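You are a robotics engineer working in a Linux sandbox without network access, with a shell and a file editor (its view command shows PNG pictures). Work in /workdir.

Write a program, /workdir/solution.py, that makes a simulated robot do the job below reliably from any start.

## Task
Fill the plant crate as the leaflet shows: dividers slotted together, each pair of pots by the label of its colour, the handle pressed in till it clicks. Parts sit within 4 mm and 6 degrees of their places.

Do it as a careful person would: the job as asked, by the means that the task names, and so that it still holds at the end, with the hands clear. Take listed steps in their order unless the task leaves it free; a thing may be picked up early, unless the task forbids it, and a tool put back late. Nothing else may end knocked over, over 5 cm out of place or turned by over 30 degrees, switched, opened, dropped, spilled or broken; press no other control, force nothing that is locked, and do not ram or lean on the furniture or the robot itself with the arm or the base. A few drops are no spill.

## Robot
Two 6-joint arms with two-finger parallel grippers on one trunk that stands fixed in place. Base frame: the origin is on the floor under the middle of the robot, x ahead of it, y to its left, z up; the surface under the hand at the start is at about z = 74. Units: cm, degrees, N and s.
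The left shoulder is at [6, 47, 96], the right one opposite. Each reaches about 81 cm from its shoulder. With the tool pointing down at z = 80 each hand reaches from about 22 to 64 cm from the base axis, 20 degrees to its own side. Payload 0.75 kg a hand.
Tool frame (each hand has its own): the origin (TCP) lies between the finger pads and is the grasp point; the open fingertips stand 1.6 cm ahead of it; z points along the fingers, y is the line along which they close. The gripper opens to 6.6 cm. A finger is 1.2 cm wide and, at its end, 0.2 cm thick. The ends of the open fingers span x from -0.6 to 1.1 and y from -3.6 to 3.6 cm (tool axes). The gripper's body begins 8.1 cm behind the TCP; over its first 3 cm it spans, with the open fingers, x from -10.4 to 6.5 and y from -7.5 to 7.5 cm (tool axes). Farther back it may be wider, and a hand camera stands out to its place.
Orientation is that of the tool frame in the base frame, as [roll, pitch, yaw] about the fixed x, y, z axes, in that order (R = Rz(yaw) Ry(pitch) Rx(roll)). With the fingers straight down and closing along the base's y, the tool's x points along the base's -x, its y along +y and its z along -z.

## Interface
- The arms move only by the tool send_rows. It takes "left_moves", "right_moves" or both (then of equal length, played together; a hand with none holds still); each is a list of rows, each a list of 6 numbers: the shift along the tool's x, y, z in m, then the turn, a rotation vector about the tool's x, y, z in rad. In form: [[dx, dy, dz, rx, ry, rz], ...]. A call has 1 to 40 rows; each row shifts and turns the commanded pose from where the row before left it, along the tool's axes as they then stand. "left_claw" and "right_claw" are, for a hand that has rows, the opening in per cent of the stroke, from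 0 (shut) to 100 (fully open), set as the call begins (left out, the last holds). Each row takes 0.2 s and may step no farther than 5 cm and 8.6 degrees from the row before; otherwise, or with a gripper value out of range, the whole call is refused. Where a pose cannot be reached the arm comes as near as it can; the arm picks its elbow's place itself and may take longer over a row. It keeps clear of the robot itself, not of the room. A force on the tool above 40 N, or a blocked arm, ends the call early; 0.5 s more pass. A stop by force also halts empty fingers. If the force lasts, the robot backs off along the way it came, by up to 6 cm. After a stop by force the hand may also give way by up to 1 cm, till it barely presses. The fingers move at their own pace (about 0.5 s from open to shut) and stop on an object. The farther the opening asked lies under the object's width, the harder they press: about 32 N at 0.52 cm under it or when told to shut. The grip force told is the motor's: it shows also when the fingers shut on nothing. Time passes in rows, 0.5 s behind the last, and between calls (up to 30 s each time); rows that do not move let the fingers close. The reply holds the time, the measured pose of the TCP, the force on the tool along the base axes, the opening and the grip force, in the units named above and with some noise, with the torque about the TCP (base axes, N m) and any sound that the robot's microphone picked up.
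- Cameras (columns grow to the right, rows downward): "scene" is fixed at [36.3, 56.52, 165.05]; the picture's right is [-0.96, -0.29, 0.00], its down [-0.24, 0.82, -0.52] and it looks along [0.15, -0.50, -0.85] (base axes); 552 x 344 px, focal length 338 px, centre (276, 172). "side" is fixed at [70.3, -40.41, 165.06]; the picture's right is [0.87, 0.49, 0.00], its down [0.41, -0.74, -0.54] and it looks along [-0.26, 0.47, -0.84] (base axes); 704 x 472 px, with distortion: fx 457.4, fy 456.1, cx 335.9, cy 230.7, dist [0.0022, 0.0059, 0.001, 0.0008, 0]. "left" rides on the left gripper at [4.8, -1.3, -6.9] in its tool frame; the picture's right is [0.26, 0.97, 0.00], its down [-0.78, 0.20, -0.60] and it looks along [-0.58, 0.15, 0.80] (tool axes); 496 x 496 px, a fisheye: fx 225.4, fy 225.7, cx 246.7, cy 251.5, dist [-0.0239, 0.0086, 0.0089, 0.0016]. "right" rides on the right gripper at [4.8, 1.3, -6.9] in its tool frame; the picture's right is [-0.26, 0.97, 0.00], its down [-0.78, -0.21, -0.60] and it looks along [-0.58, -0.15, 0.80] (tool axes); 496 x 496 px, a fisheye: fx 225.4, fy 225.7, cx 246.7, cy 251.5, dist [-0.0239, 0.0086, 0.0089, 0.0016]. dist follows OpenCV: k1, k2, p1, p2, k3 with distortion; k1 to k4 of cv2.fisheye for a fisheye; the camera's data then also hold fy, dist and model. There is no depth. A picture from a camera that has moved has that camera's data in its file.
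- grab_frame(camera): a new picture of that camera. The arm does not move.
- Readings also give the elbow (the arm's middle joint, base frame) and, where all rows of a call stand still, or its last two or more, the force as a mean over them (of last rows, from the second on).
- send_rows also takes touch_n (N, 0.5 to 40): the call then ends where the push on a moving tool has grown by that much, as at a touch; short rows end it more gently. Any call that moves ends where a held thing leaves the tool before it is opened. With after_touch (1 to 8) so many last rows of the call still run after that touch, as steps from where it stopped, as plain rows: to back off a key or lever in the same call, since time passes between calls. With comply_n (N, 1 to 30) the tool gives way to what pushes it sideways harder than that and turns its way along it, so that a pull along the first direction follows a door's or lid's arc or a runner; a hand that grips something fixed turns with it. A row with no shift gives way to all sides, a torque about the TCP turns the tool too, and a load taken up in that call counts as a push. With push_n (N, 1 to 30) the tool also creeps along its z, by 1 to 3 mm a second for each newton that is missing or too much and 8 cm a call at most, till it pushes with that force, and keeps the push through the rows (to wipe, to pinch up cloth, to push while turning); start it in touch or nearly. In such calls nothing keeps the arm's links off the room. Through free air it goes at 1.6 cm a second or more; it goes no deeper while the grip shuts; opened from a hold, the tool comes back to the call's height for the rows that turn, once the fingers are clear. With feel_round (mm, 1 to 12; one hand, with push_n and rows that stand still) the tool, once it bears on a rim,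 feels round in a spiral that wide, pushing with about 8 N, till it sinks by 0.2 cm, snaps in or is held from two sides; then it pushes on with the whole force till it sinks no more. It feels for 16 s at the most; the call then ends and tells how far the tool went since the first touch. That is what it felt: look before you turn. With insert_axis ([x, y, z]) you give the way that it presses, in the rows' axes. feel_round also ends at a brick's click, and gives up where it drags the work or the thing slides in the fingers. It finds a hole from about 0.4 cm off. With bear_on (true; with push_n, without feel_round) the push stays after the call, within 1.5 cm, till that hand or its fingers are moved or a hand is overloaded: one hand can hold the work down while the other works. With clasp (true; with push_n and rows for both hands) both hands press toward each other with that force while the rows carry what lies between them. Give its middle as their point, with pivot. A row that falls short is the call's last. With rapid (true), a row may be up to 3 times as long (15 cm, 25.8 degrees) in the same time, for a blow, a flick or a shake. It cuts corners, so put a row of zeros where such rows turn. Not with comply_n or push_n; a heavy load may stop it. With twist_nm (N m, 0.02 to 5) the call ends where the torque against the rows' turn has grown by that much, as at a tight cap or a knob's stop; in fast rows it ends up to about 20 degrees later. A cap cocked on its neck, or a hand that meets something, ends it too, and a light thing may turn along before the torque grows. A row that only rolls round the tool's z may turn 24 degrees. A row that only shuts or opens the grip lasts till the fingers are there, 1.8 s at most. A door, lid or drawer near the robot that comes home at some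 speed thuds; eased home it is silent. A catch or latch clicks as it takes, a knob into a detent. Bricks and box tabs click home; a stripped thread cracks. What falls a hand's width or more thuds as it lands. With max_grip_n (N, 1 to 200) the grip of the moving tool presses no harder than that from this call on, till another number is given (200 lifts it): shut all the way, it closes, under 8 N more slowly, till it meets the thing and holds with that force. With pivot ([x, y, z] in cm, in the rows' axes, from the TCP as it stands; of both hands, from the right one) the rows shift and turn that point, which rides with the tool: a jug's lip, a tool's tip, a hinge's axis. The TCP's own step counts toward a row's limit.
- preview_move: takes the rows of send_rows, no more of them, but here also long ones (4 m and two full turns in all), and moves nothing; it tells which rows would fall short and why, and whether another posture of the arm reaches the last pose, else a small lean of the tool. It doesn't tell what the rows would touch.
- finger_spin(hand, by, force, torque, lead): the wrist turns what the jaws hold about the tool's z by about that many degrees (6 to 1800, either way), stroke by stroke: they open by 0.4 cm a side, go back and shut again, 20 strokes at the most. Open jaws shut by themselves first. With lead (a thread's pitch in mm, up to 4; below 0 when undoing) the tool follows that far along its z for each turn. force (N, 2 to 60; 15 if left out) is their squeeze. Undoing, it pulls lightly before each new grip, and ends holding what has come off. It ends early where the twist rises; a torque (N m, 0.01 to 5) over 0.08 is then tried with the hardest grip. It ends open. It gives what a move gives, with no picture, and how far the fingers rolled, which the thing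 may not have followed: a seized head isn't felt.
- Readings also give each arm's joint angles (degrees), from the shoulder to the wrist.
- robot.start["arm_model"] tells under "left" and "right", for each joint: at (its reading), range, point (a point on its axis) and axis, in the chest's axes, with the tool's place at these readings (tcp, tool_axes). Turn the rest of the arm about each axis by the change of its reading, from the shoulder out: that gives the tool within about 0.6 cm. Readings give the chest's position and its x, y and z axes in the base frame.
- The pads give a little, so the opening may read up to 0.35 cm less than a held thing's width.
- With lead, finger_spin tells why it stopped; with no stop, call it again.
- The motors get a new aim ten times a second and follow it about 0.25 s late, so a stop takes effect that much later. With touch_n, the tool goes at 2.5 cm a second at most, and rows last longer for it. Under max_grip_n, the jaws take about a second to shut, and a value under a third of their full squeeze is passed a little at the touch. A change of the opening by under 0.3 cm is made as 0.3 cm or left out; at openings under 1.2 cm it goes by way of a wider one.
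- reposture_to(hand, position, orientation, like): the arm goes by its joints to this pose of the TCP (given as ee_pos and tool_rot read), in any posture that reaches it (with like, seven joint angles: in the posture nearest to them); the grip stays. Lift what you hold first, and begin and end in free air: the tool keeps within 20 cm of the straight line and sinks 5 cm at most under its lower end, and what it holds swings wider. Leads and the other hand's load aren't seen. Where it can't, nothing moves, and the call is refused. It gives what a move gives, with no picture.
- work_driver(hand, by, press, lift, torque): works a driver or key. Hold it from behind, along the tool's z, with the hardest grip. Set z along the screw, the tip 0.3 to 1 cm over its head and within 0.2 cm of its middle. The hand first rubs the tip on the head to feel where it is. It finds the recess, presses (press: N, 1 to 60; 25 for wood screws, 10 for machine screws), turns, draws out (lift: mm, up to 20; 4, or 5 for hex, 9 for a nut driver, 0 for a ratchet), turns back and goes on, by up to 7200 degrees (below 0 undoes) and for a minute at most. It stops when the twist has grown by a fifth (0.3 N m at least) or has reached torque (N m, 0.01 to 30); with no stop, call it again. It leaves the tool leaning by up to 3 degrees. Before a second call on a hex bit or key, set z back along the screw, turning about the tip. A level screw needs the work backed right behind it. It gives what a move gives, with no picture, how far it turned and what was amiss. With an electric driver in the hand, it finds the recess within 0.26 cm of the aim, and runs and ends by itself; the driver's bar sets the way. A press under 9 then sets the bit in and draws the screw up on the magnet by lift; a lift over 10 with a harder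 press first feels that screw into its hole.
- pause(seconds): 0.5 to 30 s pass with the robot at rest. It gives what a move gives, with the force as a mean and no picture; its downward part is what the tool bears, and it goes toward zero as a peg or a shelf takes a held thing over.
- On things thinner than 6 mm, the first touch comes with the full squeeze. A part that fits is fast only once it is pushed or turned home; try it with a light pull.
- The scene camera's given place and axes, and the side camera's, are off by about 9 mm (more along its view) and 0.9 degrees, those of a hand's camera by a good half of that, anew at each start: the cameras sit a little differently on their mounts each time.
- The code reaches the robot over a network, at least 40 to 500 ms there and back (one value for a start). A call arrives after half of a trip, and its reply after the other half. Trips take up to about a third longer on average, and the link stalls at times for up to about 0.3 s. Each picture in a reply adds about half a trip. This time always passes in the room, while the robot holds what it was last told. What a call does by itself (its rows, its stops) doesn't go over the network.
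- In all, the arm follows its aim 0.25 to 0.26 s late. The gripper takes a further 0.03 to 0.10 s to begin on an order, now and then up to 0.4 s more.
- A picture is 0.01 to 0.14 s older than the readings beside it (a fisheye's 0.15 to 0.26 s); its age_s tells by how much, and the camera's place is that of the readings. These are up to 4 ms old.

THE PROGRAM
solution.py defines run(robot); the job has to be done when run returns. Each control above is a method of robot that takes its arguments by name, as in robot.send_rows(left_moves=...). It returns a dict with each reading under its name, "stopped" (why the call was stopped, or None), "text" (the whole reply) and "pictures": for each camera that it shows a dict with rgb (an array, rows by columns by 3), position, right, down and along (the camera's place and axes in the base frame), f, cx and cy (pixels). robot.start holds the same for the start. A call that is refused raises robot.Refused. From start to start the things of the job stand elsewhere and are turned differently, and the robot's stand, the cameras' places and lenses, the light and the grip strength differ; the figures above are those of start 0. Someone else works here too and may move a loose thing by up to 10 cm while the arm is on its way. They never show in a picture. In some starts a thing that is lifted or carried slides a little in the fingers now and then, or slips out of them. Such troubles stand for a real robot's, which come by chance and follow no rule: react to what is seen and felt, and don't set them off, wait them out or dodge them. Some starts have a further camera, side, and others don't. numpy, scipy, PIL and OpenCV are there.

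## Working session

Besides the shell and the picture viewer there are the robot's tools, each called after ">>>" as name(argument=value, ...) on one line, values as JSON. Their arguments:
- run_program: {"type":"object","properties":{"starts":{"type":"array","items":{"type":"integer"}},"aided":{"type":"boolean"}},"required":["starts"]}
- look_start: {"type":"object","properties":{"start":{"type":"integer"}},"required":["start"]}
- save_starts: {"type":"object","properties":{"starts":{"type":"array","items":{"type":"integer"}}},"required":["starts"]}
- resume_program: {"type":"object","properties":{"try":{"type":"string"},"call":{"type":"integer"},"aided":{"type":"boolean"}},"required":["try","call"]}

Start 0 reads:
time: 0.0
left_ee_pos: [28.75, 20.73, 112.27]
left_tool_rot: [179.6, -0.4, -180.0]
left_contact_force: [-0.2, -0.7, -0.4]
left_ft_torque: [0.0, 0.03, 0.02]
left_finger_gap: 6.6
left_gripper_force: 0.0
left_joint angles: [49.1, -0.7, 0.0, 78.7, 0.1, 102.5, 49.0]
left_elbow: [9.71, 42.8, 126.1]
right_ee_pos: [27.8, -8.32, 106.19]
right_tool_rot: [-179.4, -0.2, -180.0]
right_contact_force: [-0.3, -0.3, -0.4]
right_ft_torque: [0.05, 0.0, 0.01]
right_finger_gap: 6.6
right_gripper_force: 0.1
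right_joint angles: [60.6, 17.8, 0.0, 65.7, -0.1, 97.2, 60.6]
right_elbow: [13.29, -34.09, 122.79]
chest position: [0.0, 0.01, 96.0]
chest axes: [[1.0, 0.0, 0.0], [0.0, 1.0, 0.0], [0.0, 0.0, 1.0]]
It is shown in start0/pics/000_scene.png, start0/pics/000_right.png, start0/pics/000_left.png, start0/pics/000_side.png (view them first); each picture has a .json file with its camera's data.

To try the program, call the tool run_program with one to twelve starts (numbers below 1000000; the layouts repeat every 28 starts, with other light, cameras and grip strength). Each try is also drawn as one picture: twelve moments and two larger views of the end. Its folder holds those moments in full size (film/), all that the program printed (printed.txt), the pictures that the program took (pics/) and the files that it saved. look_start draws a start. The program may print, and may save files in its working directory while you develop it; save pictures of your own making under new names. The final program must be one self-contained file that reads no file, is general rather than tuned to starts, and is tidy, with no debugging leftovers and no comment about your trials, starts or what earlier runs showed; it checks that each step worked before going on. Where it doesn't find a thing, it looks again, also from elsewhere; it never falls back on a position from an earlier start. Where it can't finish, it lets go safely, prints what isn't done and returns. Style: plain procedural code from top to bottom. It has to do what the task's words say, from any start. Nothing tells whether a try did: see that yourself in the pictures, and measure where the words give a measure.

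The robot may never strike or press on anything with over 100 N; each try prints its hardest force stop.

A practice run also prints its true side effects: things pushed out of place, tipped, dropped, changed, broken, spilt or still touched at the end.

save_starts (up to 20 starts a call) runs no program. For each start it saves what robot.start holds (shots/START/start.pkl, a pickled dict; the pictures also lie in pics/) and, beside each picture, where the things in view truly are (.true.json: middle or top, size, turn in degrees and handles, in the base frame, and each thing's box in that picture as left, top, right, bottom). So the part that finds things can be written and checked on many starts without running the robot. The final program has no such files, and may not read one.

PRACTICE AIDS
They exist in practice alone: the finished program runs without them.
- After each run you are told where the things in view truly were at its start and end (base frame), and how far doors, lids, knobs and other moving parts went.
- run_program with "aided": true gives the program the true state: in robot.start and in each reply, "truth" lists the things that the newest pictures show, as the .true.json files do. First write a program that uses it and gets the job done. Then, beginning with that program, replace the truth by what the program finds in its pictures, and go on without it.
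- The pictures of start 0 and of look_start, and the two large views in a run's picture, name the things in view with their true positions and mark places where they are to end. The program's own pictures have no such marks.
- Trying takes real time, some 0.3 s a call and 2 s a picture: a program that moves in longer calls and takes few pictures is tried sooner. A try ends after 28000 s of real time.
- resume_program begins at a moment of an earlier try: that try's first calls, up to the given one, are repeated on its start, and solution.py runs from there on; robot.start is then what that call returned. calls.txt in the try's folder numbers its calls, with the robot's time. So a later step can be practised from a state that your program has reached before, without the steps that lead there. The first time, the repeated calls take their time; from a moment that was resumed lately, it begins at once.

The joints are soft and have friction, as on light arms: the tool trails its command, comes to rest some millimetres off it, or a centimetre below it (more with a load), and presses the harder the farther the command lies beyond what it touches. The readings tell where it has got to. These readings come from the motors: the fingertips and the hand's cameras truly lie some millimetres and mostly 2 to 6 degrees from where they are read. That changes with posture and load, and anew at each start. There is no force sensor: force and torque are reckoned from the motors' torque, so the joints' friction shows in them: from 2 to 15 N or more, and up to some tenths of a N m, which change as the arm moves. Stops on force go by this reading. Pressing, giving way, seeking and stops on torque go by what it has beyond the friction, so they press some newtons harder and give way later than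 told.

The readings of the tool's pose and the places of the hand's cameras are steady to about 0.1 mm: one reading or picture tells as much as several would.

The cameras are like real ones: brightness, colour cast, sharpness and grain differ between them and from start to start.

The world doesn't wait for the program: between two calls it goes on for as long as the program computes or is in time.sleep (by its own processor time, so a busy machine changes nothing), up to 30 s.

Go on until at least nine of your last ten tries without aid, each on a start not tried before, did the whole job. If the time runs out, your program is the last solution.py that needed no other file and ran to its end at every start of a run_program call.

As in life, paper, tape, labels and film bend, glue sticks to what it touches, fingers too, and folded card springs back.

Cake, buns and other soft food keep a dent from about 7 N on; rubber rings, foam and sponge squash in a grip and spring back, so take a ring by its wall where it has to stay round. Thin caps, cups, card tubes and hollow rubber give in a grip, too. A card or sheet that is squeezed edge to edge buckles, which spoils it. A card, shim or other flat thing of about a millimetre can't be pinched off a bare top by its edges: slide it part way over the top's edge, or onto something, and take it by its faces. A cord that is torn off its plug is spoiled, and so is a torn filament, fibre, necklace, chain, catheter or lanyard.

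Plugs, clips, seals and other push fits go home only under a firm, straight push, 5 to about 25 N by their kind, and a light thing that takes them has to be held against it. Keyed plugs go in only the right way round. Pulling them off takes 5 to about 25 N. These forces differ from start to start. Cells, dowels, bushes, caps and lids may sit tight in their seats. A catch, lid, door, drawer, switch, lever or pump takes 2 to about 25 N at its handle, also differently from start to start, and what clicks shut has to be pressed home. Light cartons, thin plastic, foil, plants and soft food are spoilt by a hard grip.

```bash
cd /workdir; ls -laR . | head -50; for f in start0/pics/*.json; do echo $f; cat $f; echo; done; nproc; free -g; python3 -c "import cv2, scipy, numpy, PIL; print(cv2.__version__, scipy.__version__, numpy.__version__, PIL.__version__)"; python3 --version
```

```text
.:
total 16
drwxr-xr-x  4 agent agent 4096 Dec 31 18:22 .
drwxr-xr-x 22 root  root  4096 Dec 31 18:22 ..
drwxr-xr-x  2 agent agent 4096 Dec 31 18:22 pics
drwxr-xr-x  3 agent agent 4096 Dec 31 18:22 start0

./pics:
total 8
drwxr-xr-x 2 agent agent 4096 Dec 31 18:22 .
drwxr-xr-x 4 agent agent 4096 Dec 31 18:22 ..

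./start0:
total 12
drwxr-xr-x 3 agent agent 4096 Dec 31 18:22 .
drwxr-xr-x 4 agent agent 4096 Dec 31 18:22 ..
drwxr-xr-x 2 agent agent 4096 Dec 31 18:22 pics

./start0/pics:
total 1428
drwxr-xr-x 2 agent agent   4096 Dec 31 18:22 .
drwxr-xr-x 3 agent agent   4096 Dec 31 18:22 ..
-rw-r--r-- 1 agent agent    269 Jan  1  1970 000_left.json
-rw-r--r-- 1 agent agent 322092 Jan  1  1970 000_left.png
-rw-r--r-- 1 agent agent    274 Jan  1  1970 000_right.json
-rw-r--r-- 1 agent agent 305442 Jan  1  1970 000_right.png
-rw-r--r-- 1 agent agent    196 Jan  1  1970 000_scene.json
-rw-r--r-- 1 agent agent 308054 Jan  1  1970 000_scene.png
-rw-r--r-- 1 agent agent    270 Jan  1  1970 000_side.json
-rw-r--r-- 1 agent agent 492968 Jan  1  1970 000_side.png
start0/pics/000_left.json
{"position": [24.03, 19.41, 119.24], "right": [-0.2553, 0.9667, 0.0111], "down": [0.7802, 0.1992, 0.5929], "along": [0.571, 0.16, -0.8052], "f": 225.4, "cx": 246.7, "cy": 251.5, "fy": 225.7, "dist": [-0.0239, 0.0086, 0.0089, 0.0016], "model": "fisheye", "age_s": 0.188}
start0/pics/000_right.json
{"position": [23.06, -7.01, 113.16], "right": [0.2562, 0.9666, -0.0091], "down": [0.7784, -0.2007, 0.5949], "along": [0.5732, -0.1595, -0.8037], "f": 225.4, "cx": 246.7, "cy": 251.5, "fy": 225.7, "dist": [-0.0239, 0.0086, 0.0089, 0.0016], "model": "fisheye", "age_s": 0.216}
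start0/pics/000_scene.json
{"position": [36.3, 56.52, 165.05], "right": [-0.9578, -0.2873, 0.0], "down": [-0.2446, 0.8156, -0.5243], "along": [0.1506, -0.5022, -0.8515], "f": 337.9, "cx": 276.0, "cy": 172.0, "age_s": 0.027}
start0/pics/000_side.json
{"position": [70.3, -40.41, 165.06], "right": [0.8716, 0.4902, 0.0], "down": [0.414, -0.7361, -0.5355], "along": [-0.2625, 0.4667, -0.8446], "f": 457.4, "cx": 335.9, "cy": 230.7, "fy": 456.1, "dist": [0.0022, 0.0059, 0.001, 0.0008, 0], "model": "radial", "age_s": 0.032}
2
               total        used        free      shared  buff/cache   available
Mem:               3           0           3           0           0           3
Swap:              0           0           0
4.12.0 1.16.1 2.3.5 12.3.0
Python 3.13.15
```

View /workdir/start0/pics/000_scene.png

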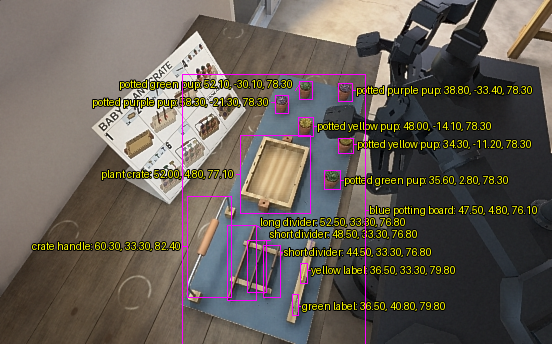

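View /workdir/start0/pics/000_side.png

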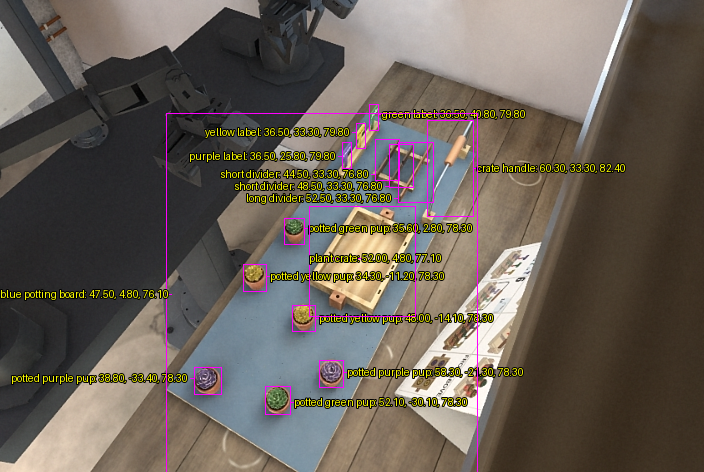

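View /workdir/start0/pics/000_left.png

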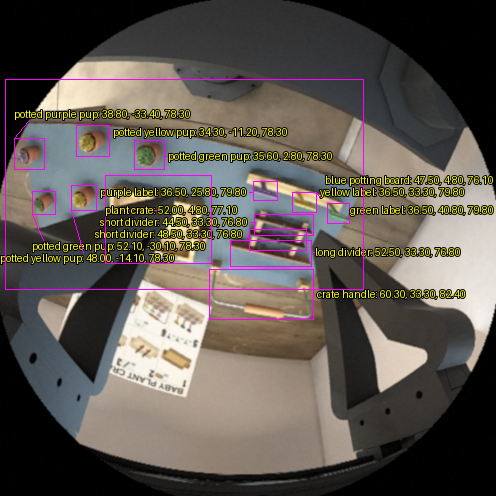

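View /workdir/start0/pics/000_right.png

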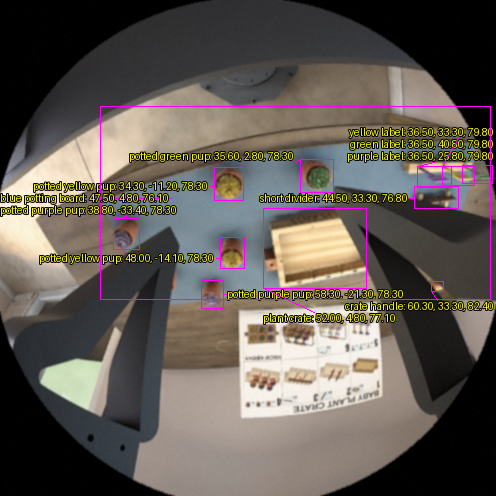

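>>> save_starts(starts=[0,1,2,3,4,5,6,7,8,9,10,11,12,13])

```text
shots/0: start.pkl, pics/000_scene.true.json, pics/000_right.true.json, pics/000_left.true.json, pics/000_side.true.json
shots/1: start.pkl, pics/000_scene.true.json, pics/000_right.true.json, pics/000_left.true.json, pics/000_side.true.json
shots/2: start.pkl, pics/000_scene.true.json, pics/000_right.true.json, pics/000_left.true.json, pics/000_side.true.json
shots/3: start.pkl, pics/000_scene.true.json, pics/000_right.true.json, pics/000_left.true.json, pics/000_side.true.json
shots/4: start.pkl, pics/000_scene.true.json, pics/000_right.true.json, pics/000_left.true.json, pics/000_side.true.json
shots/5: start.pkl, pics/000_scene.true.json, pics/000_right.true.json, pics/000_left.true.json, pics/000_side.true.json
shots/6: start.pkl, pics/000_scene.true.json, pics/000_right.true.json, pics/000_left.true.json, pics/000_side.true.json
shots/7: start.pkl, pics/000_scene.true.json, pics/000_right.true.json, pics/000_left.true.json, pics/000_side.true.json
shots/8: start.pkl, pics/000_scene.true.json, pics/000_right.true.json, pics/000_left.true.json, pics/000_side.true.json
shots/9: start.pkl, pics/000_scene.true.json, pics/000_right.true.json, pics/000_left.true.json, pics/000_side.true.json
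shots/10: start.pkl, pics/000_scene.true.json, pics/000_right.true.json, pics/000_left.true.json, pics/000_side.true.json
shots/11: start.pkl, pics/000_scene.true.json, pics/000_right.true.json, pics/000_left.true.json, pics/000_side.true.json
shots/12: start.pkl, pics/000_scene.true.json, pics/000_right.true.json, pics/000_left.true.json, pics/000_side.true.json
shots/13: start.pkl, pics/000_scene.true.json, pics/000_right.true.json, pics/000_left.true.json, pics/000_side.true.json
```

>>> look_start(start=1)

```text
time: 0.0
left_ee_pos: [33.75, 10.75, 103.18]
left_tool_rot: [179.5, -0.5, 180.0]
left_contact_force: [0.6, 1.1, -0.7]
left_ft_torque: [-0.03, -0.02, -0.01]
left_finger_gap: 6.6
left_gripper_force: 0.1
left_joint angles: [52.5, 20.1, 0.0, 67.9, 0.1, 92.7, 52.5]
left_elbow: [15.7, 34.41, 122.1]
right_ee_pos: [36.68, -27.63, 105.62]
right_tool_rot: [-179.7, -0.4, -179.9]
right_contact_force: [0.2, 0.4, -0.9]
right_ft_torque: [0.07, 0.01, 0.02]
right_finger_gap: 6.6
right_gripper_force: 0.0
right_joint angles: [32.3, 1.0, 0.0, 89.5, 0.0, 90.0, 32.1]
right_elbow: [11.5, -43.51, 125.9]
chest position: [-0.01, -0.01, 96.02]
chest axes: [[1.0, 0.0, 0.0], [0.0, 1.0, 0.0], [0.0, 0.0, 1.0]]
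pictures: runs/002_start1/pics/000_scene.png, runs/002_start1/pics/000_right.png, runs/002_start1/pics/000_left.png, runs/002_start1/pics/000_side.png
```

```bash
cd /workdir; ls -R shots/0; cat shots/0/pics/000_scene.true.json; echo; python3 -c "
import pickle
d=pickle.load(open('shots/0/start.pkl','rb'))
for k,v in d.items():
    if k=='pictures':
        for c,p in v.items(): print(c,{a:(b.shape if hasattr(b,'shape') else b) for a,b in p.items()})
    else: print(k,v)
"
```

```text
shots/0:
pics
start.pkl

shots/0/pics:
000_left.json
000_left.png
000_left.true.json
000_right.json
000_right.png
000_right.true.json
000_scene.json
000_scene.png
000_scene.true.json
000_side.json
000_side.png
000_side.true.json
{"time_s": 0.0, "things": [{"name": "short divider", "centre": [44.5, 33.3, 76.8], "size": [13.4, 0.4, 2.6], "yaw": -90.0, "tilt": 0, "foot_top_z": [75.5, 78.1], "box": [263, 245, 280, 297]}, {"name": "short divider", "centre": [48.5, 33.3, 76.8], "size": [13.4, 0.4, 2.6], "yaw": -90.0, "tilt": 0, "foot_top_z": [75.5, 78.1], "box": [247, 240, 266, 292]}, {"name": "long divider", "centre": [52.5, 33.3, 76.8], "size": [20.0, 0.4, 2.6], "yaw": -90.0, "tilt": 0, "foot_top_z": [75.5, 78.1], "box": [227, 225, 256, 300]}, {"name": "potted purple pup", "centre": [58.3, -21.3, 78.3], "size": [4.5, 4.5, 6.1], "yaw": 169.0, "tilt": 0, "foot_top_z": [75.2, 81.3], "box": [275, 95, 288, 113]}, {"name": "potted purple pup", "centre": [38.8, -33.4, 78.3], "size": [4.5, 4.5, 6.1], "yaw": -112.0, "tilt": 0, "foot_top_z": [75.2, 81.3], "box": [338, 83, 352, 101]}, {"name": "purple label", "centre": [36.5, 25.8, 79.8], "size": [4.2, 0.3, 8.6], "yaw": -90.0, "tilt": 0, "foot_top_z": [75.5, 84.1]}, {"name": "potted green pup", "centre": [35.6, 2.8, 78.3], "size": [4.5, 4.5, 6.1], "yaw":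 161.0, "tilt": 0, "foot_top_z": [75.2, 81.3], "box": [324, 170, 340, 189]}, {"name": "potted green pup", "centre": [52.1, -30.1, 78.3], "size": [4.5, 4.5, 6.1], "yaw": -109.0, "tilt": 0, "foot_top_z": [75.2, 81.3], "box": [299, 81, 312, 99]}, {"name": "green label", "centre": [36.5, 40.8, 79.8], "size": [4.2, 0.3, 8.6], "yaw": -90.0, "tilt": 0, "foot_top_z": [75.5, 84.1], "box": [292, 294, 298, 315]}, {"name": "potted yellow pup", "centre": [34.3, -11.2, 78.3], "size": [4.5, 4.5, 6.1], "yaw": -84.0, "tilt": 0, "foot_top_z": [75.2, 81.3], "box": [338, 138, 353, 153]}, {"name": "potted yellow pup", "centre": [48.0, -14.1, 78.3], "size": [4.5, 4.5, 6.1], "yaw": 111.0, "tilt": 0, "foot_top_z": [75.2, 81.3], "box": [298, 117, 313, 136]}, {"name": "yellow label", "centre": [36.5, 33.3, 79.8], "size": [4.2, 0.3, 8.6], "yaw": -90.0, "tilt": 0, "foot_top_z": [75.5, 84.1], "box": [300, 263, 307, 283]}, {"name": "crate handle", "centre": [60.3, 33.3, 82.4], "size": [24.6, 2.0, 13.5], "yaw": -90.0, "tilt": 2, "foot_top_z": [75.6, 89.1], "box": [187, 196, 231, 297]}, {"name": "blue potting board", "centre": [47.5, 4.8, 76.1], "size": [86.0, 32.0, 4.2], "yaw": -90.0, "tilt": 0, "foot_top_z": [74.0, 78.2], "box": [182, 74, 365, 344]}, {"name": "plant crate", "centre": [52.0, 4.8, 77.1], "size": [26.0, 15.0, 3.8], "yaw": -90.0, "tilt": 0, "foot_top_z": [75.2, 79.0], "box": [240, 135, 310, 213]}]}
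stopped None
text time: 0.0
left_ee_pos: [28.75, 20.73, 112.27]
left_tool_rot: [179.6, -0.4, -180.0]
left_contact_force: [-0.2, -0.7, -0.4]
left_ft_torque: [0.0, 0.03, 0.02]
left_finger_gap: 6.6
left_gripper_force: 0.0
left_joint angles: [49.1, -0.7, 0.0, 78.7, 0.1, 102.5, 49.0]
left_elbow: [9.71, 42.8, 126.1]
right_ee_pos: [27.8, -8.32, 106.19]
right_tool_rot: [-179.4, -0.2, -180.0]
right_contact_force: [-0.3, -0.3, -0.4]
right_ft_torque: [0.05, 0.0, 0.01]
right_finger_gap: 6.6
right_gripper_force: 0.1
right_joint angles: [60.6, 17.8, 0.0, 65.7, -0.1, 97.2, 60.6]
right_elbow: [13.29, -34.09, 122.79]
chest position: [0.0, 0.01, 96.0]
chest axes: [[1.0, 0.0, 0.0], [0.0, 1.0, 0.0], [0.0, 0.0, 1.0]]
time 0.0
left_ee_pos [28.75, 20.73, 112.27]
left_tool_rot [179.6, -0.4, -180.0]
left_contact_force [-0.2, -0.7, -0.4]
left_ft_torque [0.0, 0.03, 0.02]
left_finger_gap 6.6
left_gripper_force 0.0
left_joint angles [49.1, -0.7, 0.0, 78.7, 0.1, 102.5, 49.0]
left_elbow [9.71, 42.8, 126.1]
right_ee_pos [27.8, -8.32, 106.19]
right_tool_rot [-179.4, -0.2, -180.0]
right_contact_force [-0.3, -0.3, -0.4]
right_ft_torque [0.05, 0.0, 0.01]
right_finger_gap 6.6
right_gripper_force 0.1
right_joint angles [60.6, 17.8, 0.0, 65.7, -0.1, 97.2, 60.6]
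right_elbow [13.29, -34.09, 122.79]
chest position [0.0, 0.01, 96.0]
chest axes [[1.0, 0.0, 0.0], [0.0, 1.0, 0.0], [0.0, 0.0, 1.0]]
scene {'position': (3,), 'right': (3,), 'down': (3,), 'along': (3,), 'f': 337.9, 'cx': 276.0, 'cy': 172.0, 'age_s': 0.027, 'rgb': (344, 552, 3)}
right {'position': (3,), 'right': (3,), 'down': (3,), 'along': (3,), 'f': 225.4, 'cx': 246.7, 'cy': 251.5, 'fy': 225.7, 'dist': (4,), 'model': 'fisheye', 'age_s': 0.216, 'rgb': (496, 496, 3)}
left {'position': (3,), 'right': (3,), 'down': (3,), 'along': (3,), 'f': 225.4, 'cx': 246.7, 'cy': 251.5, 'fy': 225.7, 'dist': (4,), 'model': 'fisheye', 'age_s': 0.188, 'rgb': (496, 496, 3)}
side {'position': (3,), 'right': (3,), 'down': (3,), 'along': (3,), 'f': 457.4, 'cx': 335.9, 'cy': 230.7, 'fy': 456.1, 'dist': (5,), 'model': 'radial', 'age_s': 0.032, 'rgb': (472, 704, 3)}
arm_model {'left': {'at': [49.08, -0.65, 0.0, 78.75, 0.06, 102.52, 49.02], 'range': [[-175.0, 175.0], [-104.0, 70.0], [0.0, 0.0], [2.0, 178.0], [-175.0, 175.0], [-105.0, 126.0], [-175.0, 175.0]], 'point': [[6.0, 47.0, -4.8], [6.0, 47.0, 0.0], [6.0, 47.0, 0.0], [9.68, 42.76, 30.07], [22.5, 27.97, 34.19], [28.91, 20.58, 36.25], [28.82, 20.66, 25.78]], 'axis': [[0.0, 0.0, -1.0], [0.7556, 0.655, 0.0], [0.0, 0.0, 0.0], [0.7556, 0.655, 0.0], [-0.641, 0.7393, -0.2063], [0.7557, 0.6549, -0.0011], [0.0078, -0.0074, 0.9999]], 'slides': [False, False, False, False, False, False, False], 'tcp': [28.76, 20.73, 16.28], 'tool_axes': [[-1.0, 0.0004, 0.007], [0.0004, 1.0, 0.0074], [-0.007, 0.0074, -0.9999]]}, 'right': {'at': [60.63, 17.76, 0.0, 65.69, -0.06, 97.21, 60.57], 'range': [[-175.0, 175.0], [-104.0, 70.0], [0.0, 0.0], [2.0, 178.0], [-175.0, 175.0], [-105.0, 126.0], [-175.0, 175.0]], 'point': [[6.0, -47.0, -4.81], [6.0, -47.0, 0.0], [6.0, -47.0,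 0.0], [13.27, -34.08, 26.75], [23.01, -16.77, 29.03], [27.89, -8.11, 30.17], [27.84, -8.22, 19.7]], 'axis': [[0.0, 0.0, 1.0], [-0.8715, 0.4904, 0.0], [0.0, 0.0, 0.0], [-0.8715, 0.4904, 0.0], [0.4872, 0.8658, 0.114], [-0.8714, 0.4905, -0.001], [-0.0048, -0.0105, -0.9999]], 'slides': [False, False, False, False, False, False, False], 'tcp': [27.8, -8.32, 10.2], 'tool_axes': [[-1.0, -0.0002, 0.004], [-0.0002, 0.9999, -0.0105], [-0.004, -0.0105, -0.9999]]}}
```

View /workdir/runs/002_start1/pics/000_scene.png

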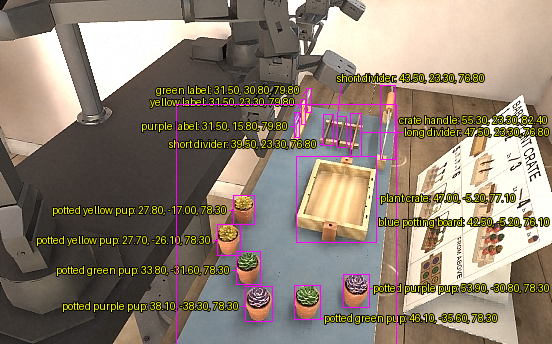

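View /workdir/runs/002_start1/pics/000_side.png

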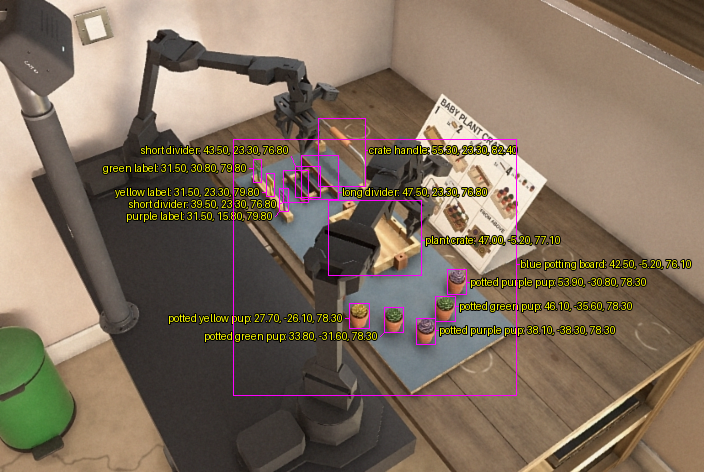

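>>> save_starts(starts=[14,15,16,17,18,19,20,21,22,23,24,25,26,27])

```text
shots/14: start.pkl, pics/000_scene.true.json, pics/000_right.true.json, pics/000_left.true.json, pics/000_side.true.json
shots/15: start.pkl, pics/000_scene.true.json, pics/000_right.true.json, pics/000_left.true.json, pics/000_side.true.json
shots/16: start.pkl, pics/000_scene.true.json, pics/000_right.true.json, pics/000_left.true.json, pics/000_side.true.json
shots/17: start.pkl, pics/000_scene.true.json, pics/000_right.true.json, pics/000_left.true.json, pics/000_side.true.json
shots/18: start.pkl, pics/000_scene.true.json, pics/000_right.true.json, pics/000_left.true.json, pics/000_side.true.json
shots/19: start.pkl, pics/000_scene.true.json, pics/000_right.true.json, pics/000_left.true.json, pics/000_side.true.json
shots/20: start.pkl, pics/000_scene.true.json, pics/000_right.true.json, pics/000_left.true.json, pics/000_side.true.json
shots/21: start.pkl, pics/000_scene.true.json, pics/000_right.true.json, pics/000_left.true.json, pics/000_side.true.json
shots/22: start.pkl, pics/000_scene.true.json, pics/000_right.true.json, pics/000_left.true.json, pics/000_side.true.json
shots/23: start.pkl, pics/000_scene.true.json, pics/000_right.true.json, pics/000_left.true.json, pics/000_side.true.json
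shots/24: start.pkl, pics/000_scene.true.json, pics/000_right.true.json, pics/000_left.true.json, pics/000_side.true.json
shots/25: start.pkl, pics/000_scene.true.json, pics/000_right.true.json, pics/000_left.true.json, pics/000_side.true.json
shots/26: start.pkl, pics/000_scene.true.json, pics/000_right.true.json, pics/000_left.true.json, pics/000_side.true.json
shots/27: start.pkl, pics/000_scene.true.json, pics/000_right.true.json, pics/000_left.true.json, pics/000_side.true.json
```

```bash
cd /workdir; mkdir -p dev; cat > dev/tab.py <<'E'
import pickle, json, glob
for s in range(28):
    d=pickle.load(open(f'shots/{s}/start.pkl','rb'))
    th={}
    for f in glob.glob(f'shots/{s}/pics/*.true.json'):
        for t in json.load(open(f))['things']:
            th[(t['name'],tuple(t['centre']))]=t
    print('=====',s, d['left_ee_pos'], d['right_ee_pos'], {c:(p['rgb'].shape[:2],p['f'],list(map(float,p['position']))) for c,p in d['pictures'].items() if c in('scene','side')})
    print('   ', '; '.join(f"{k[0].replace('potted ','').replace(' pup','').replace(' divider','')} {k[1][0]},{k[1][1]},{k[1][2]} {t['yaw']:.0f}" for k,t in sorted(th.items())))
E
python3 dev/tab.py
```

```text
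===== 0 [28.75, 20.73, 112.27] [27.8, -8.32, 106.19] {'scene': ((344, 552), 337.9, [36.3, 56.52, 165.05]), 'side': ((472, 704), 457.4, [70.3, -40.41, 165.06])}
    blue potting board 47.5,4.8,76.1 -90; crate handle 60.3,33.3,82.4 -90; green label 36.5,40.8,79.8 -90; long 52.5,33.3,76.8 -90; plant crate 52.0,4.8,77.1 -90; green 35.6,2.8,78.3 161; green 52.1,-30.1,78.3 -109; purple 38.8,-33.4,78.3 -112; purple 58.3,-21.3,78.3 169; yellow 34.3,-11.2,78.3 -84; yellow 48.0,-14.1,78.3 111; purple label 36.5,25.8,79.8 -90; short 44.5,33.3,76.8 -90; short 48.5,33.3,76.8 -90; yellow label 36.5,33.3,79.8 -90
===== 1 [33.75, 10.75, 103.18] [36.68, -27.63, 105.62] {'scene': ((344, 552), 393.6, [50.65, -75.81, 139.65]), 'side': ((472, 704), 658.5, [-28.93, -103.52, 205.34])}
    blue potting board 42.5,-5.2,76.1 -90; crate handle 55.3,23.3,82.4 -90; green label 31.5,30.8,79.8 -90; long 47.5,23.3,76.8 -90; plant crate 47.0,-5.2,77.1 -90; green 33.8,-31.6,78.3 90; green 46.1,-35.6,78.3 -158; purple 38.1,-38.3,78.3 -124; purple 53.9,-30.8,78.3 114; yellow 27.7,-26.1,78.3 -11; yellow 27.8,-17.0,78.3 -141; purple label 31.5,15.8,79.8 -90; short 39.5,23.3,76.8 -90; short 43.5,23.3,76.8 -90; yellow label 31.5,23.3,79.8 -90
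===== 2 [27.75, 8.61, 105.95] [32.26, -14.66, 100.65] {'scene': ((344, 552), 307.4, [36.34, 53.95, 167.52]), 'side': ((472, 704), 432.5, [70.16, -42.55, 167.5])}
    blue potting board 47.5,4.8,76.1 -90; crate handle 60.3,33.3,82.4 -90; green label 36.5,40.8,79.8 -90; long 52.5,33.3,76.8 -90; plant crate 52.0,4.8,77.1 -90; green 37.4,-17.7,78.3 175; green 49.0,-22.1,78.3 -179; purple 36.8,-37.8,78.3 46; purple 60.8,-25.2,78.3 -14; yellow 33.2,-9.2,78.3 -173; yellow 57.9,-34.4,78.3 -10; purple label 36.5,25.8,79.8 -90; short 44.5,33.3,76.8 -90; short 48.5,33.3,76.8 -90; yellow label 36.5,33.3,79.8 -90
===== 3 [28.04, 7.49, 107.2] [26.2, -12.41, 108.22] {'scene': ((344, 552), 354.4, [41.03, -67.18, 157.8]), 'side': ((472, 704), 658.5, [32.47, -133.95, 194.27])}
    blue potting board 52.5,-0.2,76.1 -90; crate handle 65.3,28.3,82.4 -90; green label 41.5,35.8,79.8 -90; long 57.5,28.3,76.8 -90; plant crate 57.0,-0.2,77.1 -90; green 51.1,-38.3,78.3 -12; green 64.3,-29.1,78.3 -67; purple 56.5,-28.7,78.3 -90; purple 62.9,-42.1,78.3 -112; yellow 40.2,-20.9,78.3 -131; yellow 41.5,-32.5,78.3 58; purple label 41.5,20.8,79.8 -90; short 49.5,28.3,76.8 -90; short 53.5,28.3,76.8 -90; yellow label 41.5,28.3,79.8 -90
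===== 4 [27.74, 8.43, 107.25] [31.87, -15.45, 105.65] {'scene': ((344, 552), 422.6, [10.53, -76.27, 137.57]), 'side': ((472, 704), 456.7, [31.85, 50.03, 161.15])}
    blue potting board 52.5,-5.2,76.1 -90; crate handle 65.3,23.3,82.4 -90; green label 41.5,30.8,79.8 -90; long 57.5,23.3,76.8 -90; plant crate 57.0,-5.2,77.1 -90; green 45.2,-31.4,78.3 143; green 57.4,-39.9,78.3 -84; purple 52.2,-47.4,78.3 117; purple 66.6,-37.1,78.3 29; yellow 43.0,-16.2,78.3 -81; yellow 45.0,-44.7,78.3 -83; purple label 41.5,15.8,79.8 -90; short 49.5,23.3,76.8 -90; short 53.5,23.3,76.8 -90; yellow label 41.5,23.3,79.8 -90
===== 5 [31.45, 16.38, 108.14] [26.53, -11.78, 108.91] {'scene': ((344, 552), 354.8, [43.06, 53.65, 167.57]), 'side': ((472, 704), 451.5, [71.03, -47.84, 167.53])}
    blue potting board 52.5,-0.2,76.1 -90; crate handle 65.3,28.3,82.4 -90; green label 41.5,35.8,79.8 -90; long 57.5,28.3,76.8 -90; plant crate 57.0,-0.2,77.1 -90; green 40.0,-1.2,78.3 -165; green 64.6,-37.3,78.3 116; purple 37.1,-10.7,78.3 -10; purple 54.6,-27.7,78.3 51; yellow 36.8,-31.1,78.3 -7; yellow 49.5,-37.1,78.3 103; purple label 41.5,20.8,79.8 -90; short 49.5,28.3,76.8 -90; short 53.5,28.3,76.8 -90; yellow label 41.5,28.3,79.8 -90
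===== 6 [33.14, 12.63, 105.42] [27.4, -9.59, 107.6] {'scene': ((344, 552), 345.0, [35.22, -66.08, 152.02]), 'side': ((472, 704), 658.5, [-39.21, -148.56, 223.68])}
    blue potting board 47.5,4.8,76.1 -90; crate handle 60.3,33.3,82.4 -90; green label 36.5,40.8,79.8 -90; long 52.5,33.3,76.8 -90; plant crate 52.0,4.8,77.1 -90; green 52.0,-15.1,78.3 25; green 60.1,-27.7,78.3 108; purple 44.0,-37.1,78.3 -140; purple 49.6,-29.3,78.3 1; yellow 31.7,-11.5,78.3 156; yellow 38.8,-19.9,78.3 -54; purple label 36.5,25.8,79.8 -90; short 44.5,33.3,76.8 -90; short 48.5,33.3,76.8 -90; yellow label 36.5,33.3,79.8 -90
===== 7 [34.9, 23.11, 105.57] [27.5, -9.23, 106.88] {'scene': ((344, 552), 467.9, [-26.81, -38.45, 138.63]), 'side': ((472, 704), 658.5, [-80.79, -74.74, 175.96])}
    blue potting board 42.5,4.8,76.1 -90; crate handle 55.3,33.3,82.4 -90; green label 31.5,40.8,79.8 -90; long 47.5,33.3,76.8 -90; plant crate 47.0,4.8,77.1 -90; green 33.1,15.1,78.3 -13; green 52.5,-21.7,78.3 -96; purple 38.2,-27.4,78.3 -177; purple 51.7,-32.7,78.3 -151; yellow 29.7,-23.8,78.3 -144; yellow 42.0,-16.7,78.3 25; purple label 31.5,25.8,79.8 -90; short 39.5,33.3,76.8 -90; short 43.5,33.3,76.8 -90; yellow label 31.5,33.3,79.8 -90
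===== 8 [26.44, 11.98, 109.3] [37.72, -18.09, 100.71] {'scene': ((344, 552), 472.6, [-12.56, -116.48, 201.31]), 'side': ((472, 704), 561.5, [68.33, -65.68, 154.06])}
    blue potting board 47.5,4.8,76.1 -90; crate handle 60.3,33.3,82.4 -90; green label 36.5,40.8,79.8 -90; long 52.5,33.3,76.8 -90; plant crate 52.0,4.8,77.1 -90; green 37.7,-34.1,78.3 28; green 51.5,-32.2,78.3 -90; purple 31.7,-15.7,78.3 -135; purple 54.8,-24.1,78.3 -84; yellow 39.6,-7.7,78.3 63; yellow 43.7,-25.2,78.3 -52; purple label 36.5,25.8,79.8 -90; short 44.5,33.3,76.8 -90; short 48.5,33.3,76.8 -90; yellow label 36.5,33.3,79.8 -90
===== 9 [35.34, 2.68, 100.48] [31.96, -27.0, 110.08] {'scene': ((344, 552), 441.7, [21.21, -85.67, 148.24]), 'side': ((472, 704), 658.5, [-0.99, -186.75, 218.33])}
    blue potting board 42.5,-5.2,76.1 -90; crate handle 55.3,23.3,82.4 -90; green label 31.5,30.8,79.8 -90; long 47.5,23.3,76.8 -90; plant crate 47.0,-5.2,77.1 -90; green 28.3,-41.4,78.3 -117; green 56.2,-37.9,78.3 -117; purple 38.9,-46.8,78.3 -147; purple 47.0,-43.0,78.3 73; yellow 28.9,-32.2,78.3 -80; yellow 33.7,4.9,78.3 -34; purple label 31.5,15.8,79.8 -90; short 39.5,23.3,76.8 -90; short 43.5,23.3,76.8 -90; yellow label 31.5,23.3,79.8 -90
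===== 10 [27.97, 7.85, 105.76] [35.8, -21.73, 105.84] {'scene': ((344, 552), 472.6, [4.66, -186.47, 201.93]), 'side': ((472, 704), 604.7, [28.47, -80.21, 140.58])}
    blue potting board 52.5,-0.2,76.1 -90; crate handle 65.3,28.3,82.4 -90; green label 41.5,35.8,79.8 -90; long 57.5,28.3,76.8 -90; plant crate 57.0,-0.2,77.1 -90; green 48.0,-17.5,78.3 -80; green 55.2,-31.3,78.3 -29; purple 40.0,-8.3,78.3 111; purple 66.0,-35.9,78.3 150; yellow 36.8,-24.7,78.3 -27; yellow 37.8,-34.1,78.3 -82; purple label 41.5,20.8,79.8 -90; short 49.5,28.3,76.8 -90; short 53.5,28.3,76.8 -90; yellow label 41.5,28.3,79.8 -90
===== 11 [28.11, 7.27, 108.45] [30.01, -18.83, 111.69] {'scene': ((344, 552), 389.7, [28.11, -69.6, 152.63]), 'side': ((472, 704), 658.5, [-19.8, -94.63, 215.84])}
    blue potting board 47.5,-5.2,76.1 -90; crate handle 60.3,23.3,82.4 -90; green label 36.5,30.8,79.8 -90; long 52.5,23.3,76.8 -90; plant crate 52.0,-5.2,77.1 -90; green 33.3,-5.5,78.3 134; green 62.3,-33.9,78.3 50; purple 33.5,-34.1,78.3 124; purple 55.8,-40.9,78.3 98; yellow 36.9,-17.7,78.3 -46; yellow 55.2,-23.2,78.3 -108; purple label 36.5,15.8,79.8 -90; short 44.5,23.3,76.8 -90; short 48.5,23.3,76.8 -90; yellow label 36.5,23.3,79.8 -90
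===== 12 [36.49, 34.34, 104.02] [35.02, -4.88, 100.49] {'scene': ((344, 552), 472.6, [-62.62, -93.59, 178.45]), 'side': ((472, 704), 518.7, [65.59, -59.75, 139.89])}
    blue potting board 42.5,9.8,76.1 -90; crate handle 55.3,38.3,82.4 -90; crate leaflet 71.9,20.6,87.3 -87; green label 31.5,45.8,79.8 -90; long 47.5,38.3,76.8 -90; plant crate 47.0,9.8,77.1 -90; green 29.1,19.5,78.3 -25; green 53.0,-16.5,78.3 113; purple 28.1,-8.6,78.3 -30; purple 53.0,-25.5,78.3 -4; yellow 29.5,-27.5,78.3 -102; yellow 44.2,-10.7,78.3 43; purple label 31.5,30.8,79.8 -90; short 39.5,38.3,76.8 -90; short 43.5,38.3,76.8 -90; yellow label 31.5,38.3,79.8 -90
===== 13 [35.05, 5.04, 100.52] [34.55, -23.48, 106.87] {'scene': ((344, 552), 472.6, [64.91, -85.79, 186.44]), 'side': ((472, 704), 658.5, [-11.73, -105.73, 215.96])}
    blue potting board 47.5,-5.2,76.1 -90; crate handle 60.3,23.3,82.4 -90; green label 36.5,30.8,79.8 -90; long 52.5,23.3,76.8 -90; plant crate 52.0,-5.2,77.1 -90; green 33.9,-34.2,78.3 82; green 49.2,-33.2,78.3 51; purple 46.0,-43.5,78.3 59; purple 60.1,-33.7,78.3 -105; yellow 33.3,-2.2,78.3 -97; yellow 42.6,-25.9,78.3 169; purple label 36.5,15.8,79.8 -90; short 44.5,23.3,76.8 -90; short 48.5,23.3,76.8 -90; yellow label 36.5,23.3,79.8 -90
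===== 14 [32.87, 13.13, 100.57] [32.17, -14.68, 100.72] {'scene': ((344, 552), 472.6, [-45.63, -115.58, 183.33]), 'side': ((472, 704), 658.5, [12.7, -108.25, 161.88])}
    blue potting board 47.5,-0.2,76.1 -90; crate handle 60.3,28.3,82.4 -90; green label 36.5,35.8,79.8 -90; long 52.5,28.3,76.8 -90; plant crate 52.0,-0.2,77.1 -90; green 36.0,-17.0,78.3 112; green 59.0,-30.8,78.3 -20; purple 34.6,-27.2,78.3 32; purple 50.7,-25.0,78.3 -54; yellow 41.6,-46.4,76.2 4; yellow 58.2,-39.2,78.3 51; purple label 36.5,20.8,79.8 -90; short 44.5,28.3,76.8 -90; short 48.5,28.3,76.8 -90; yellow label 36.5,28.3,79.8 -90
===== 15 [34.02, 9.98, 100.6] [26.3, -12.15, 108.19] {'scene': ((344, 552), 360.5, [64.73, -63.28, 149.49]), 'side': ((472, 704), 424.6, [28.49, 29.59, 178.98])}
    blue potting board 42.5,4.8,76.1 -90; crate handle 55.3,33.3,82.4 -90; green label 31.5,40.8,79.8 -90; long 47.5,33.3,76.8 -90; plant crate 47.0,4.8,77.1 -90; green 35.8,-37.5,78.3 48; green 49.0,-30.8,78.3 -52; purple 29.2,-15.9,78.3 -162; purple 48.3,-22.6,78.3 158; yellow 28.5,-23.6,78.3 -69; yellow 51.9,-14.1,78.3 -153; purple label 31.5,25.8,79.8 -90; short 39.5,33.3,76.8 -90; short 43.5,33.3,76.8 -90; yellow label 31.5,33.3,79.8 -90
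===== 16 [35.58, 22.03, 106.95] [34.91, -5.76, 100.54] {'scene': ((344, 552), 472.6, [-30.89, -92.59, 213.36]), 'side': ((472, 704), 658.5, [61.49, -113.86, 213.35])}
    blue potting board 47.5,9.8,76.1 -90; crate handle 60.3,38.3,82.4 -90; green label 36.5,45.8,79.8 -90; long 52.5,38.3,76.8 -90; plant crate 52.0,9.8,77.1 -90; green 32.5,-30.0,78.3 55; green 58.4,-19.4,78.3 -14; purple 44.0,-31.7,78.3 94; purple 48.7,-15.5,78.3 34; yellow 33.7,13.7,78.3 -60; yellow 39.1,-18.4,78.3 -79; purple label 36.5,30.8,79.8 -90; short 44.5,38.3,76.8 -90; short 48.5,38.3,76.8 -90; yellow label 36.5,38.3,79.8 -90
===== 17 [31.5, 16.27, 105.65] [27.29, -9.95, 106.75] {'scene': ((344, 552), 335.7, [46.56, -51.08, 164.05]), 'side': ((472, 704), 658.5, [11.93, -93.81, 222.86])}
    blue potting board 47.5,4.8,76.1 -90; crate handle 60.3,33.3,82.4 -90; green label 36.5,40.8,79.8 -90; long 52.5,33.3,76.8 -90; plant crate 52.0,4.8,77.1 -90; green 44.1,-16.6,78.3 25; green 52.3,-30.6,78.3 -104; purple 43.7,-34.7,78.3 96; purple 56.6,-20.0,78.3 167; yellow 32.5,-16.7,78.3 -47; yellow 34.4,-31.8,78.3 101; purple label 36.5,25.8,79.8 -90; short 44.5,33.3,76.8 -90; short 48.5,33.3,76.8 -90; yellow label 36.5,33.3,79.8 -90
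===== 18 [30.97, 17.28, 110.87] [27.34, -9.63, 105.95] {'scene': ((344, 552), 327.0, [25.27, -56.19, 167.15]), 'side': ((472, 704), 658.5, [57.36, -135.55, 192.66])}
    blue potting board 47.5,4.8,76.1 -90; crate handle 60.3,33.3,82.4 -90; green label 36.5,40.8,79.8 -90; long 52.5,33.3,76.8 -90; plant crate 52.0,4.8,77.1 -90; green 42.0,-38.1,78.3 -153; green 56.0,-30.8,78.3 -117; purple 41.7,-26.2,78.3 -96; purple 59.6,-21.3,78.3 110; yellow 31.6,-7.2,78.3 155; yellow 33.8,3.3,78.3 -75; purple label 36.5,25.8,79.8 -90; short 44.5,33.3,76.8 -90; short 48.5,33.3,76.8 -90; yellow label 36.5,33.3,79.8 -90
===== 19 [35.19, 4.27, 103.12] [43.5, -29.65, 102.94] {'scene': ((344, 552), 472.6, [-9.63, -100.9, 221.55]), 'side': ((472, 704), 449.3, [54.75, -60.72, 163.54])}
    blue potting board 42.5,-5.2,76.1 -90; crate handle 55.3,23.3,82.4 -90; green label 31.5,30.8,79.8 -90; long 47.5,23.3,76.8 -90; plant crate 47.0,-5.2,77.1 -90; green 30.7,-26.8,78.3 116; green 53.1,-41.8,78.3 -2; purple 29.0,-39.4,78.3 -154; purple 52.9,-35.4,78.3 -95; yellow 38.3,-41.3,78.3 4; yellow 47.2,-46.6,78.3 91; purple label 31.5,15.8,79.8 -90; short 39.5,23.3,76.8 -90; short 43.5,23.3,76.8 -90; yellow label 31.5,23.3,79.8 -90
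===== 20 [32.59, 13.95, 104.23] [32.84, -13.25, 105.47] {'scene': ((344, 552), 335.9, [51.12, -52.21, 164.47]), 'side': ((472, 704), 658.5, [-17.41, -82.37, 223.05])}
    blue potting board 47.5,4.8,76.1 -90; crate handle 60.3,33.3,82.4 -90; green label 36.5,40.8,79.8 -90; long 52.5,33.3,76.8 -90; plant crate 52.0,4.8,77.1 -90; green 32.0,-28.1,78.3 -19; green 55.9,-29.5,78.3 -93; purple 39.1,-35.8,78.3 -137; purple 51.5,-23.7,78.3 -90; yellow 34.4,1.8,78.3 167; yellow 47.4,-15.7,78.3 123; purple label 36.5,25.8,79.8 -90; short 44.5,33.3,76.8 -90; short 48.5,33.3,76.8 -90; yellow label 36.5,33.3,79.8 -90
===== 21 [32.36, 14.45, 100.64] [31.29, -16.63, 109.93] {'scene': ((344, 552), 340.4, [67.06, -54.18, 157.12]), 'side': ((472, 704), 658.5, [-34.15, -91.41, 210.54])}
    blue potting board 42.5,-0.2,76.1 -90; crate handle 55.3,28.3,82.4 -90; green label 31.5,35.8,79.8 -90; long 47.5,28.3,76.8 -90; plant crate 47.0,-0.2,77.1 -90; green 28.6,-2.1,78.3 -116; green 57.4,-31.8,78.3 -50; purple 28.7,-30.5,78.3 93; purple 47.2,-37.5,78.3 -51; yellow 30.6,-9.4,78.3 113; yellow 39.4,-32.3,78.3 -118; purple label 31.5,20.8,79.8 -90; short 39.5,28.3,76.8 -90; short 43.5,28.3,76.8 -90; yellow label 31.5,28.3,79.8 -90
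===== 22 [32.78, 13.51, 100.67] [33.29, -12.21, 105.24] {'scene': ((344, 552), 435.4, [16.83, -67.86, 142.76]), 'side': ((472, 704), 516.2, [76.5, -69.14, 142.73])}
    blue potting board 52.5,4.8,76.1 -90; crate handle 65.3,33.3,82.4 -90; green label 41.5,40.8,79.8 -90; long 57.5,33.3,76.8 -90; plant crate 57.0,4.8,77.1 -90; green 50.4,-14.7,78.3 134; green 64.9,-28.5,78.3 49; purple 61.3,-35.6,78.3 -92; purple 65.3,-20.6,78.3 -167; yellow 38.2,-22.7,78.3 -28; yellow 42.8,-30.9,78.3 -170; purple label 41.5,25.8,79.8 -90; short 49.5,33.3,76.8 -90; short 53.5,33.3,76.8 -90; yellow label 41.5,33.3,79.8 -90
===== 23 [32.38, 14.41, 100.67] [26.32, -12.21, 107.22] {'scene': ((344, 552), 431.3, [-27.95, -38.98, 136.0]), 'side': ((472, 704), 658.5, [2.81, -138.33, 171.86])}
    blue potting board 42.5,-0.2,76.1 -90; crate handle 55.3,28.3,82.4 -90; green label 31.5,35.8,79.8 -90; long 47.5,28.3,76.8 -90; plant crate 47.0,-0.2,77.1 -90; green 29.0,-19.5,78.3 -117; green 56.5,-33.3,78.3 122; purple 34.5,-29.4,78.3 -85; purple 47.8,-31.4,78.3 114; yellow 26.9,-37.8,78.3 94; yellow 30.9,-9.2,78.3 121; purple label 31.5,20.8,79.8 -90; short 39.5,28.3,76.8 -90; short 43.5,28.3,76.8 -90; yellow label 31.5,28.3,79.8 -90
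===== 24 [33.91, 10.23, 103.95] [31.16, -16.89, 106.32] {'scene': ((344, 552), 472.6, [52.1, -74.58, 188.1]), 'side': ((472, 704), 658.5, [-20.85, -83.13, 218.9])}
    blue potting board 42.5,-0.2,76.1 -90; crate handle 55.3,28.3,82.4 -90; green label 31.5,35.8,79.8 -90; long 47.5,28.3,76.8 -90; plant crate 47.0,-0.2,77.1 -90; green 44.9,-32.9,78.3 -33; green 47.2,-20.1,78.3 47; purple 26.9,-5.2,78.3 81; purple 54.1,-32.4,78.3 84; yellow 31.2,-12.6,78.3 135; yellow 36.4,-22.8,78.3 -172; purple label 31.5,20.8,79.8 -90; short 39.5,28.3,76.8 -90; short 43.5,28.3,76.8 -90; yellow label 31.5,28.3,79.8 -90
===== 25 [28.25, 6.66, 107.38] [34.37, -23.85, 106.75] {'scene': ((344, 552), 472.6, [24.2, -115.56, 164.93]), 'side': ((472, 704), 658.5, [-17.15, -102.62, 222.48])}
    blue potting board 47.5,-5.2,76.1 -90; crate handle 60.3,23.3,82.4 -90; green label 36.5,30.8,79.8 -90; long 52.5,23.3,76.8 -90; plant crate 52.0,-5.2,77.1 -90; green 31.8,-40.8,78.3 -40; green 59.8,-43.1,78.3 123; purple 40.3,-47.9,78.3 -75; purple 56.7,-34.6,78.3 13; yellow 46.8,-46.8,78.3 174; yellow 55.5,-23.9,78.3 51; purple label 36.5,15.8,79.8 -90; short 44.5,23.3,76.8 -90; short 48.5,23.3,76.8 -90; yellow label 36.5,23.3,79.8 -90
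===== 26 [32.64, 13.73, 100.64] [33.7, -10.84, 100.57] {'scene': ((344, 552), 345.4, [66.09, -47.04, 169.02]), 'side': ((472, 704), 658.5, [-19.4, -70.26, 178.96])}
    blue potting board 47.5,4.8,76.1 -90; crate handle 60.3,33.3,82.4 -90; green label 36.5,40.8,79.8 -90; long 52.5,33.3,76.8 -90; plant crate 52.0,4.8,77.1 -90; green 37.0,1.3,78.3 110; green 53.7,-32.2,78.3 -94; purple 45.7,-41.1,76.2 178; purple 54.7,-23.3,78.3 -176; yellow 34.5,-19.3,78.3 -12; yellow 34.6,-32.2,78.3 -71; purple label 36.5,25.8,79.8 -90; short 44.5,33.3,76.8 -90; short 48.5,33.3,76.8 -90; yellow label 36.5,33.3,79.8 -90
===== 27 [32.44, 14.2, 100.7] [31.29, -16.65, 107.45] {'scene': ((344, 552), 472.6, [12.95, -74.7, 140.79]), 'side': ((472, 704), 658.5, [-87.99, -139.23, 202.0])}
    blue potting board 47.5,4.8,76.1 -90; crate handle 60.3,33.3,82.4 -90; green label 36.5,40.8,79.8 -90; long 52.5,33.3,76.8 -90; plant crate 52.0,4.8,77.1 -90; green 39.3,-5.0,78.3 47; green 59.8,-22.4,78.3 -83; purple 47.6,-34.3,78.3 -88; purple 60.7,-30.2,78.3 -97; yellow 32.6,-33.7,78.3 28; yellow 43.0,-23.6,78.3 73; purple label 36.5,25.8,79.8 -90; short 44.5,33.3,76.8 -90; short 48.5,33.3,76.8 -90; yellow label 36.5,33.3,79.8 -90
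```

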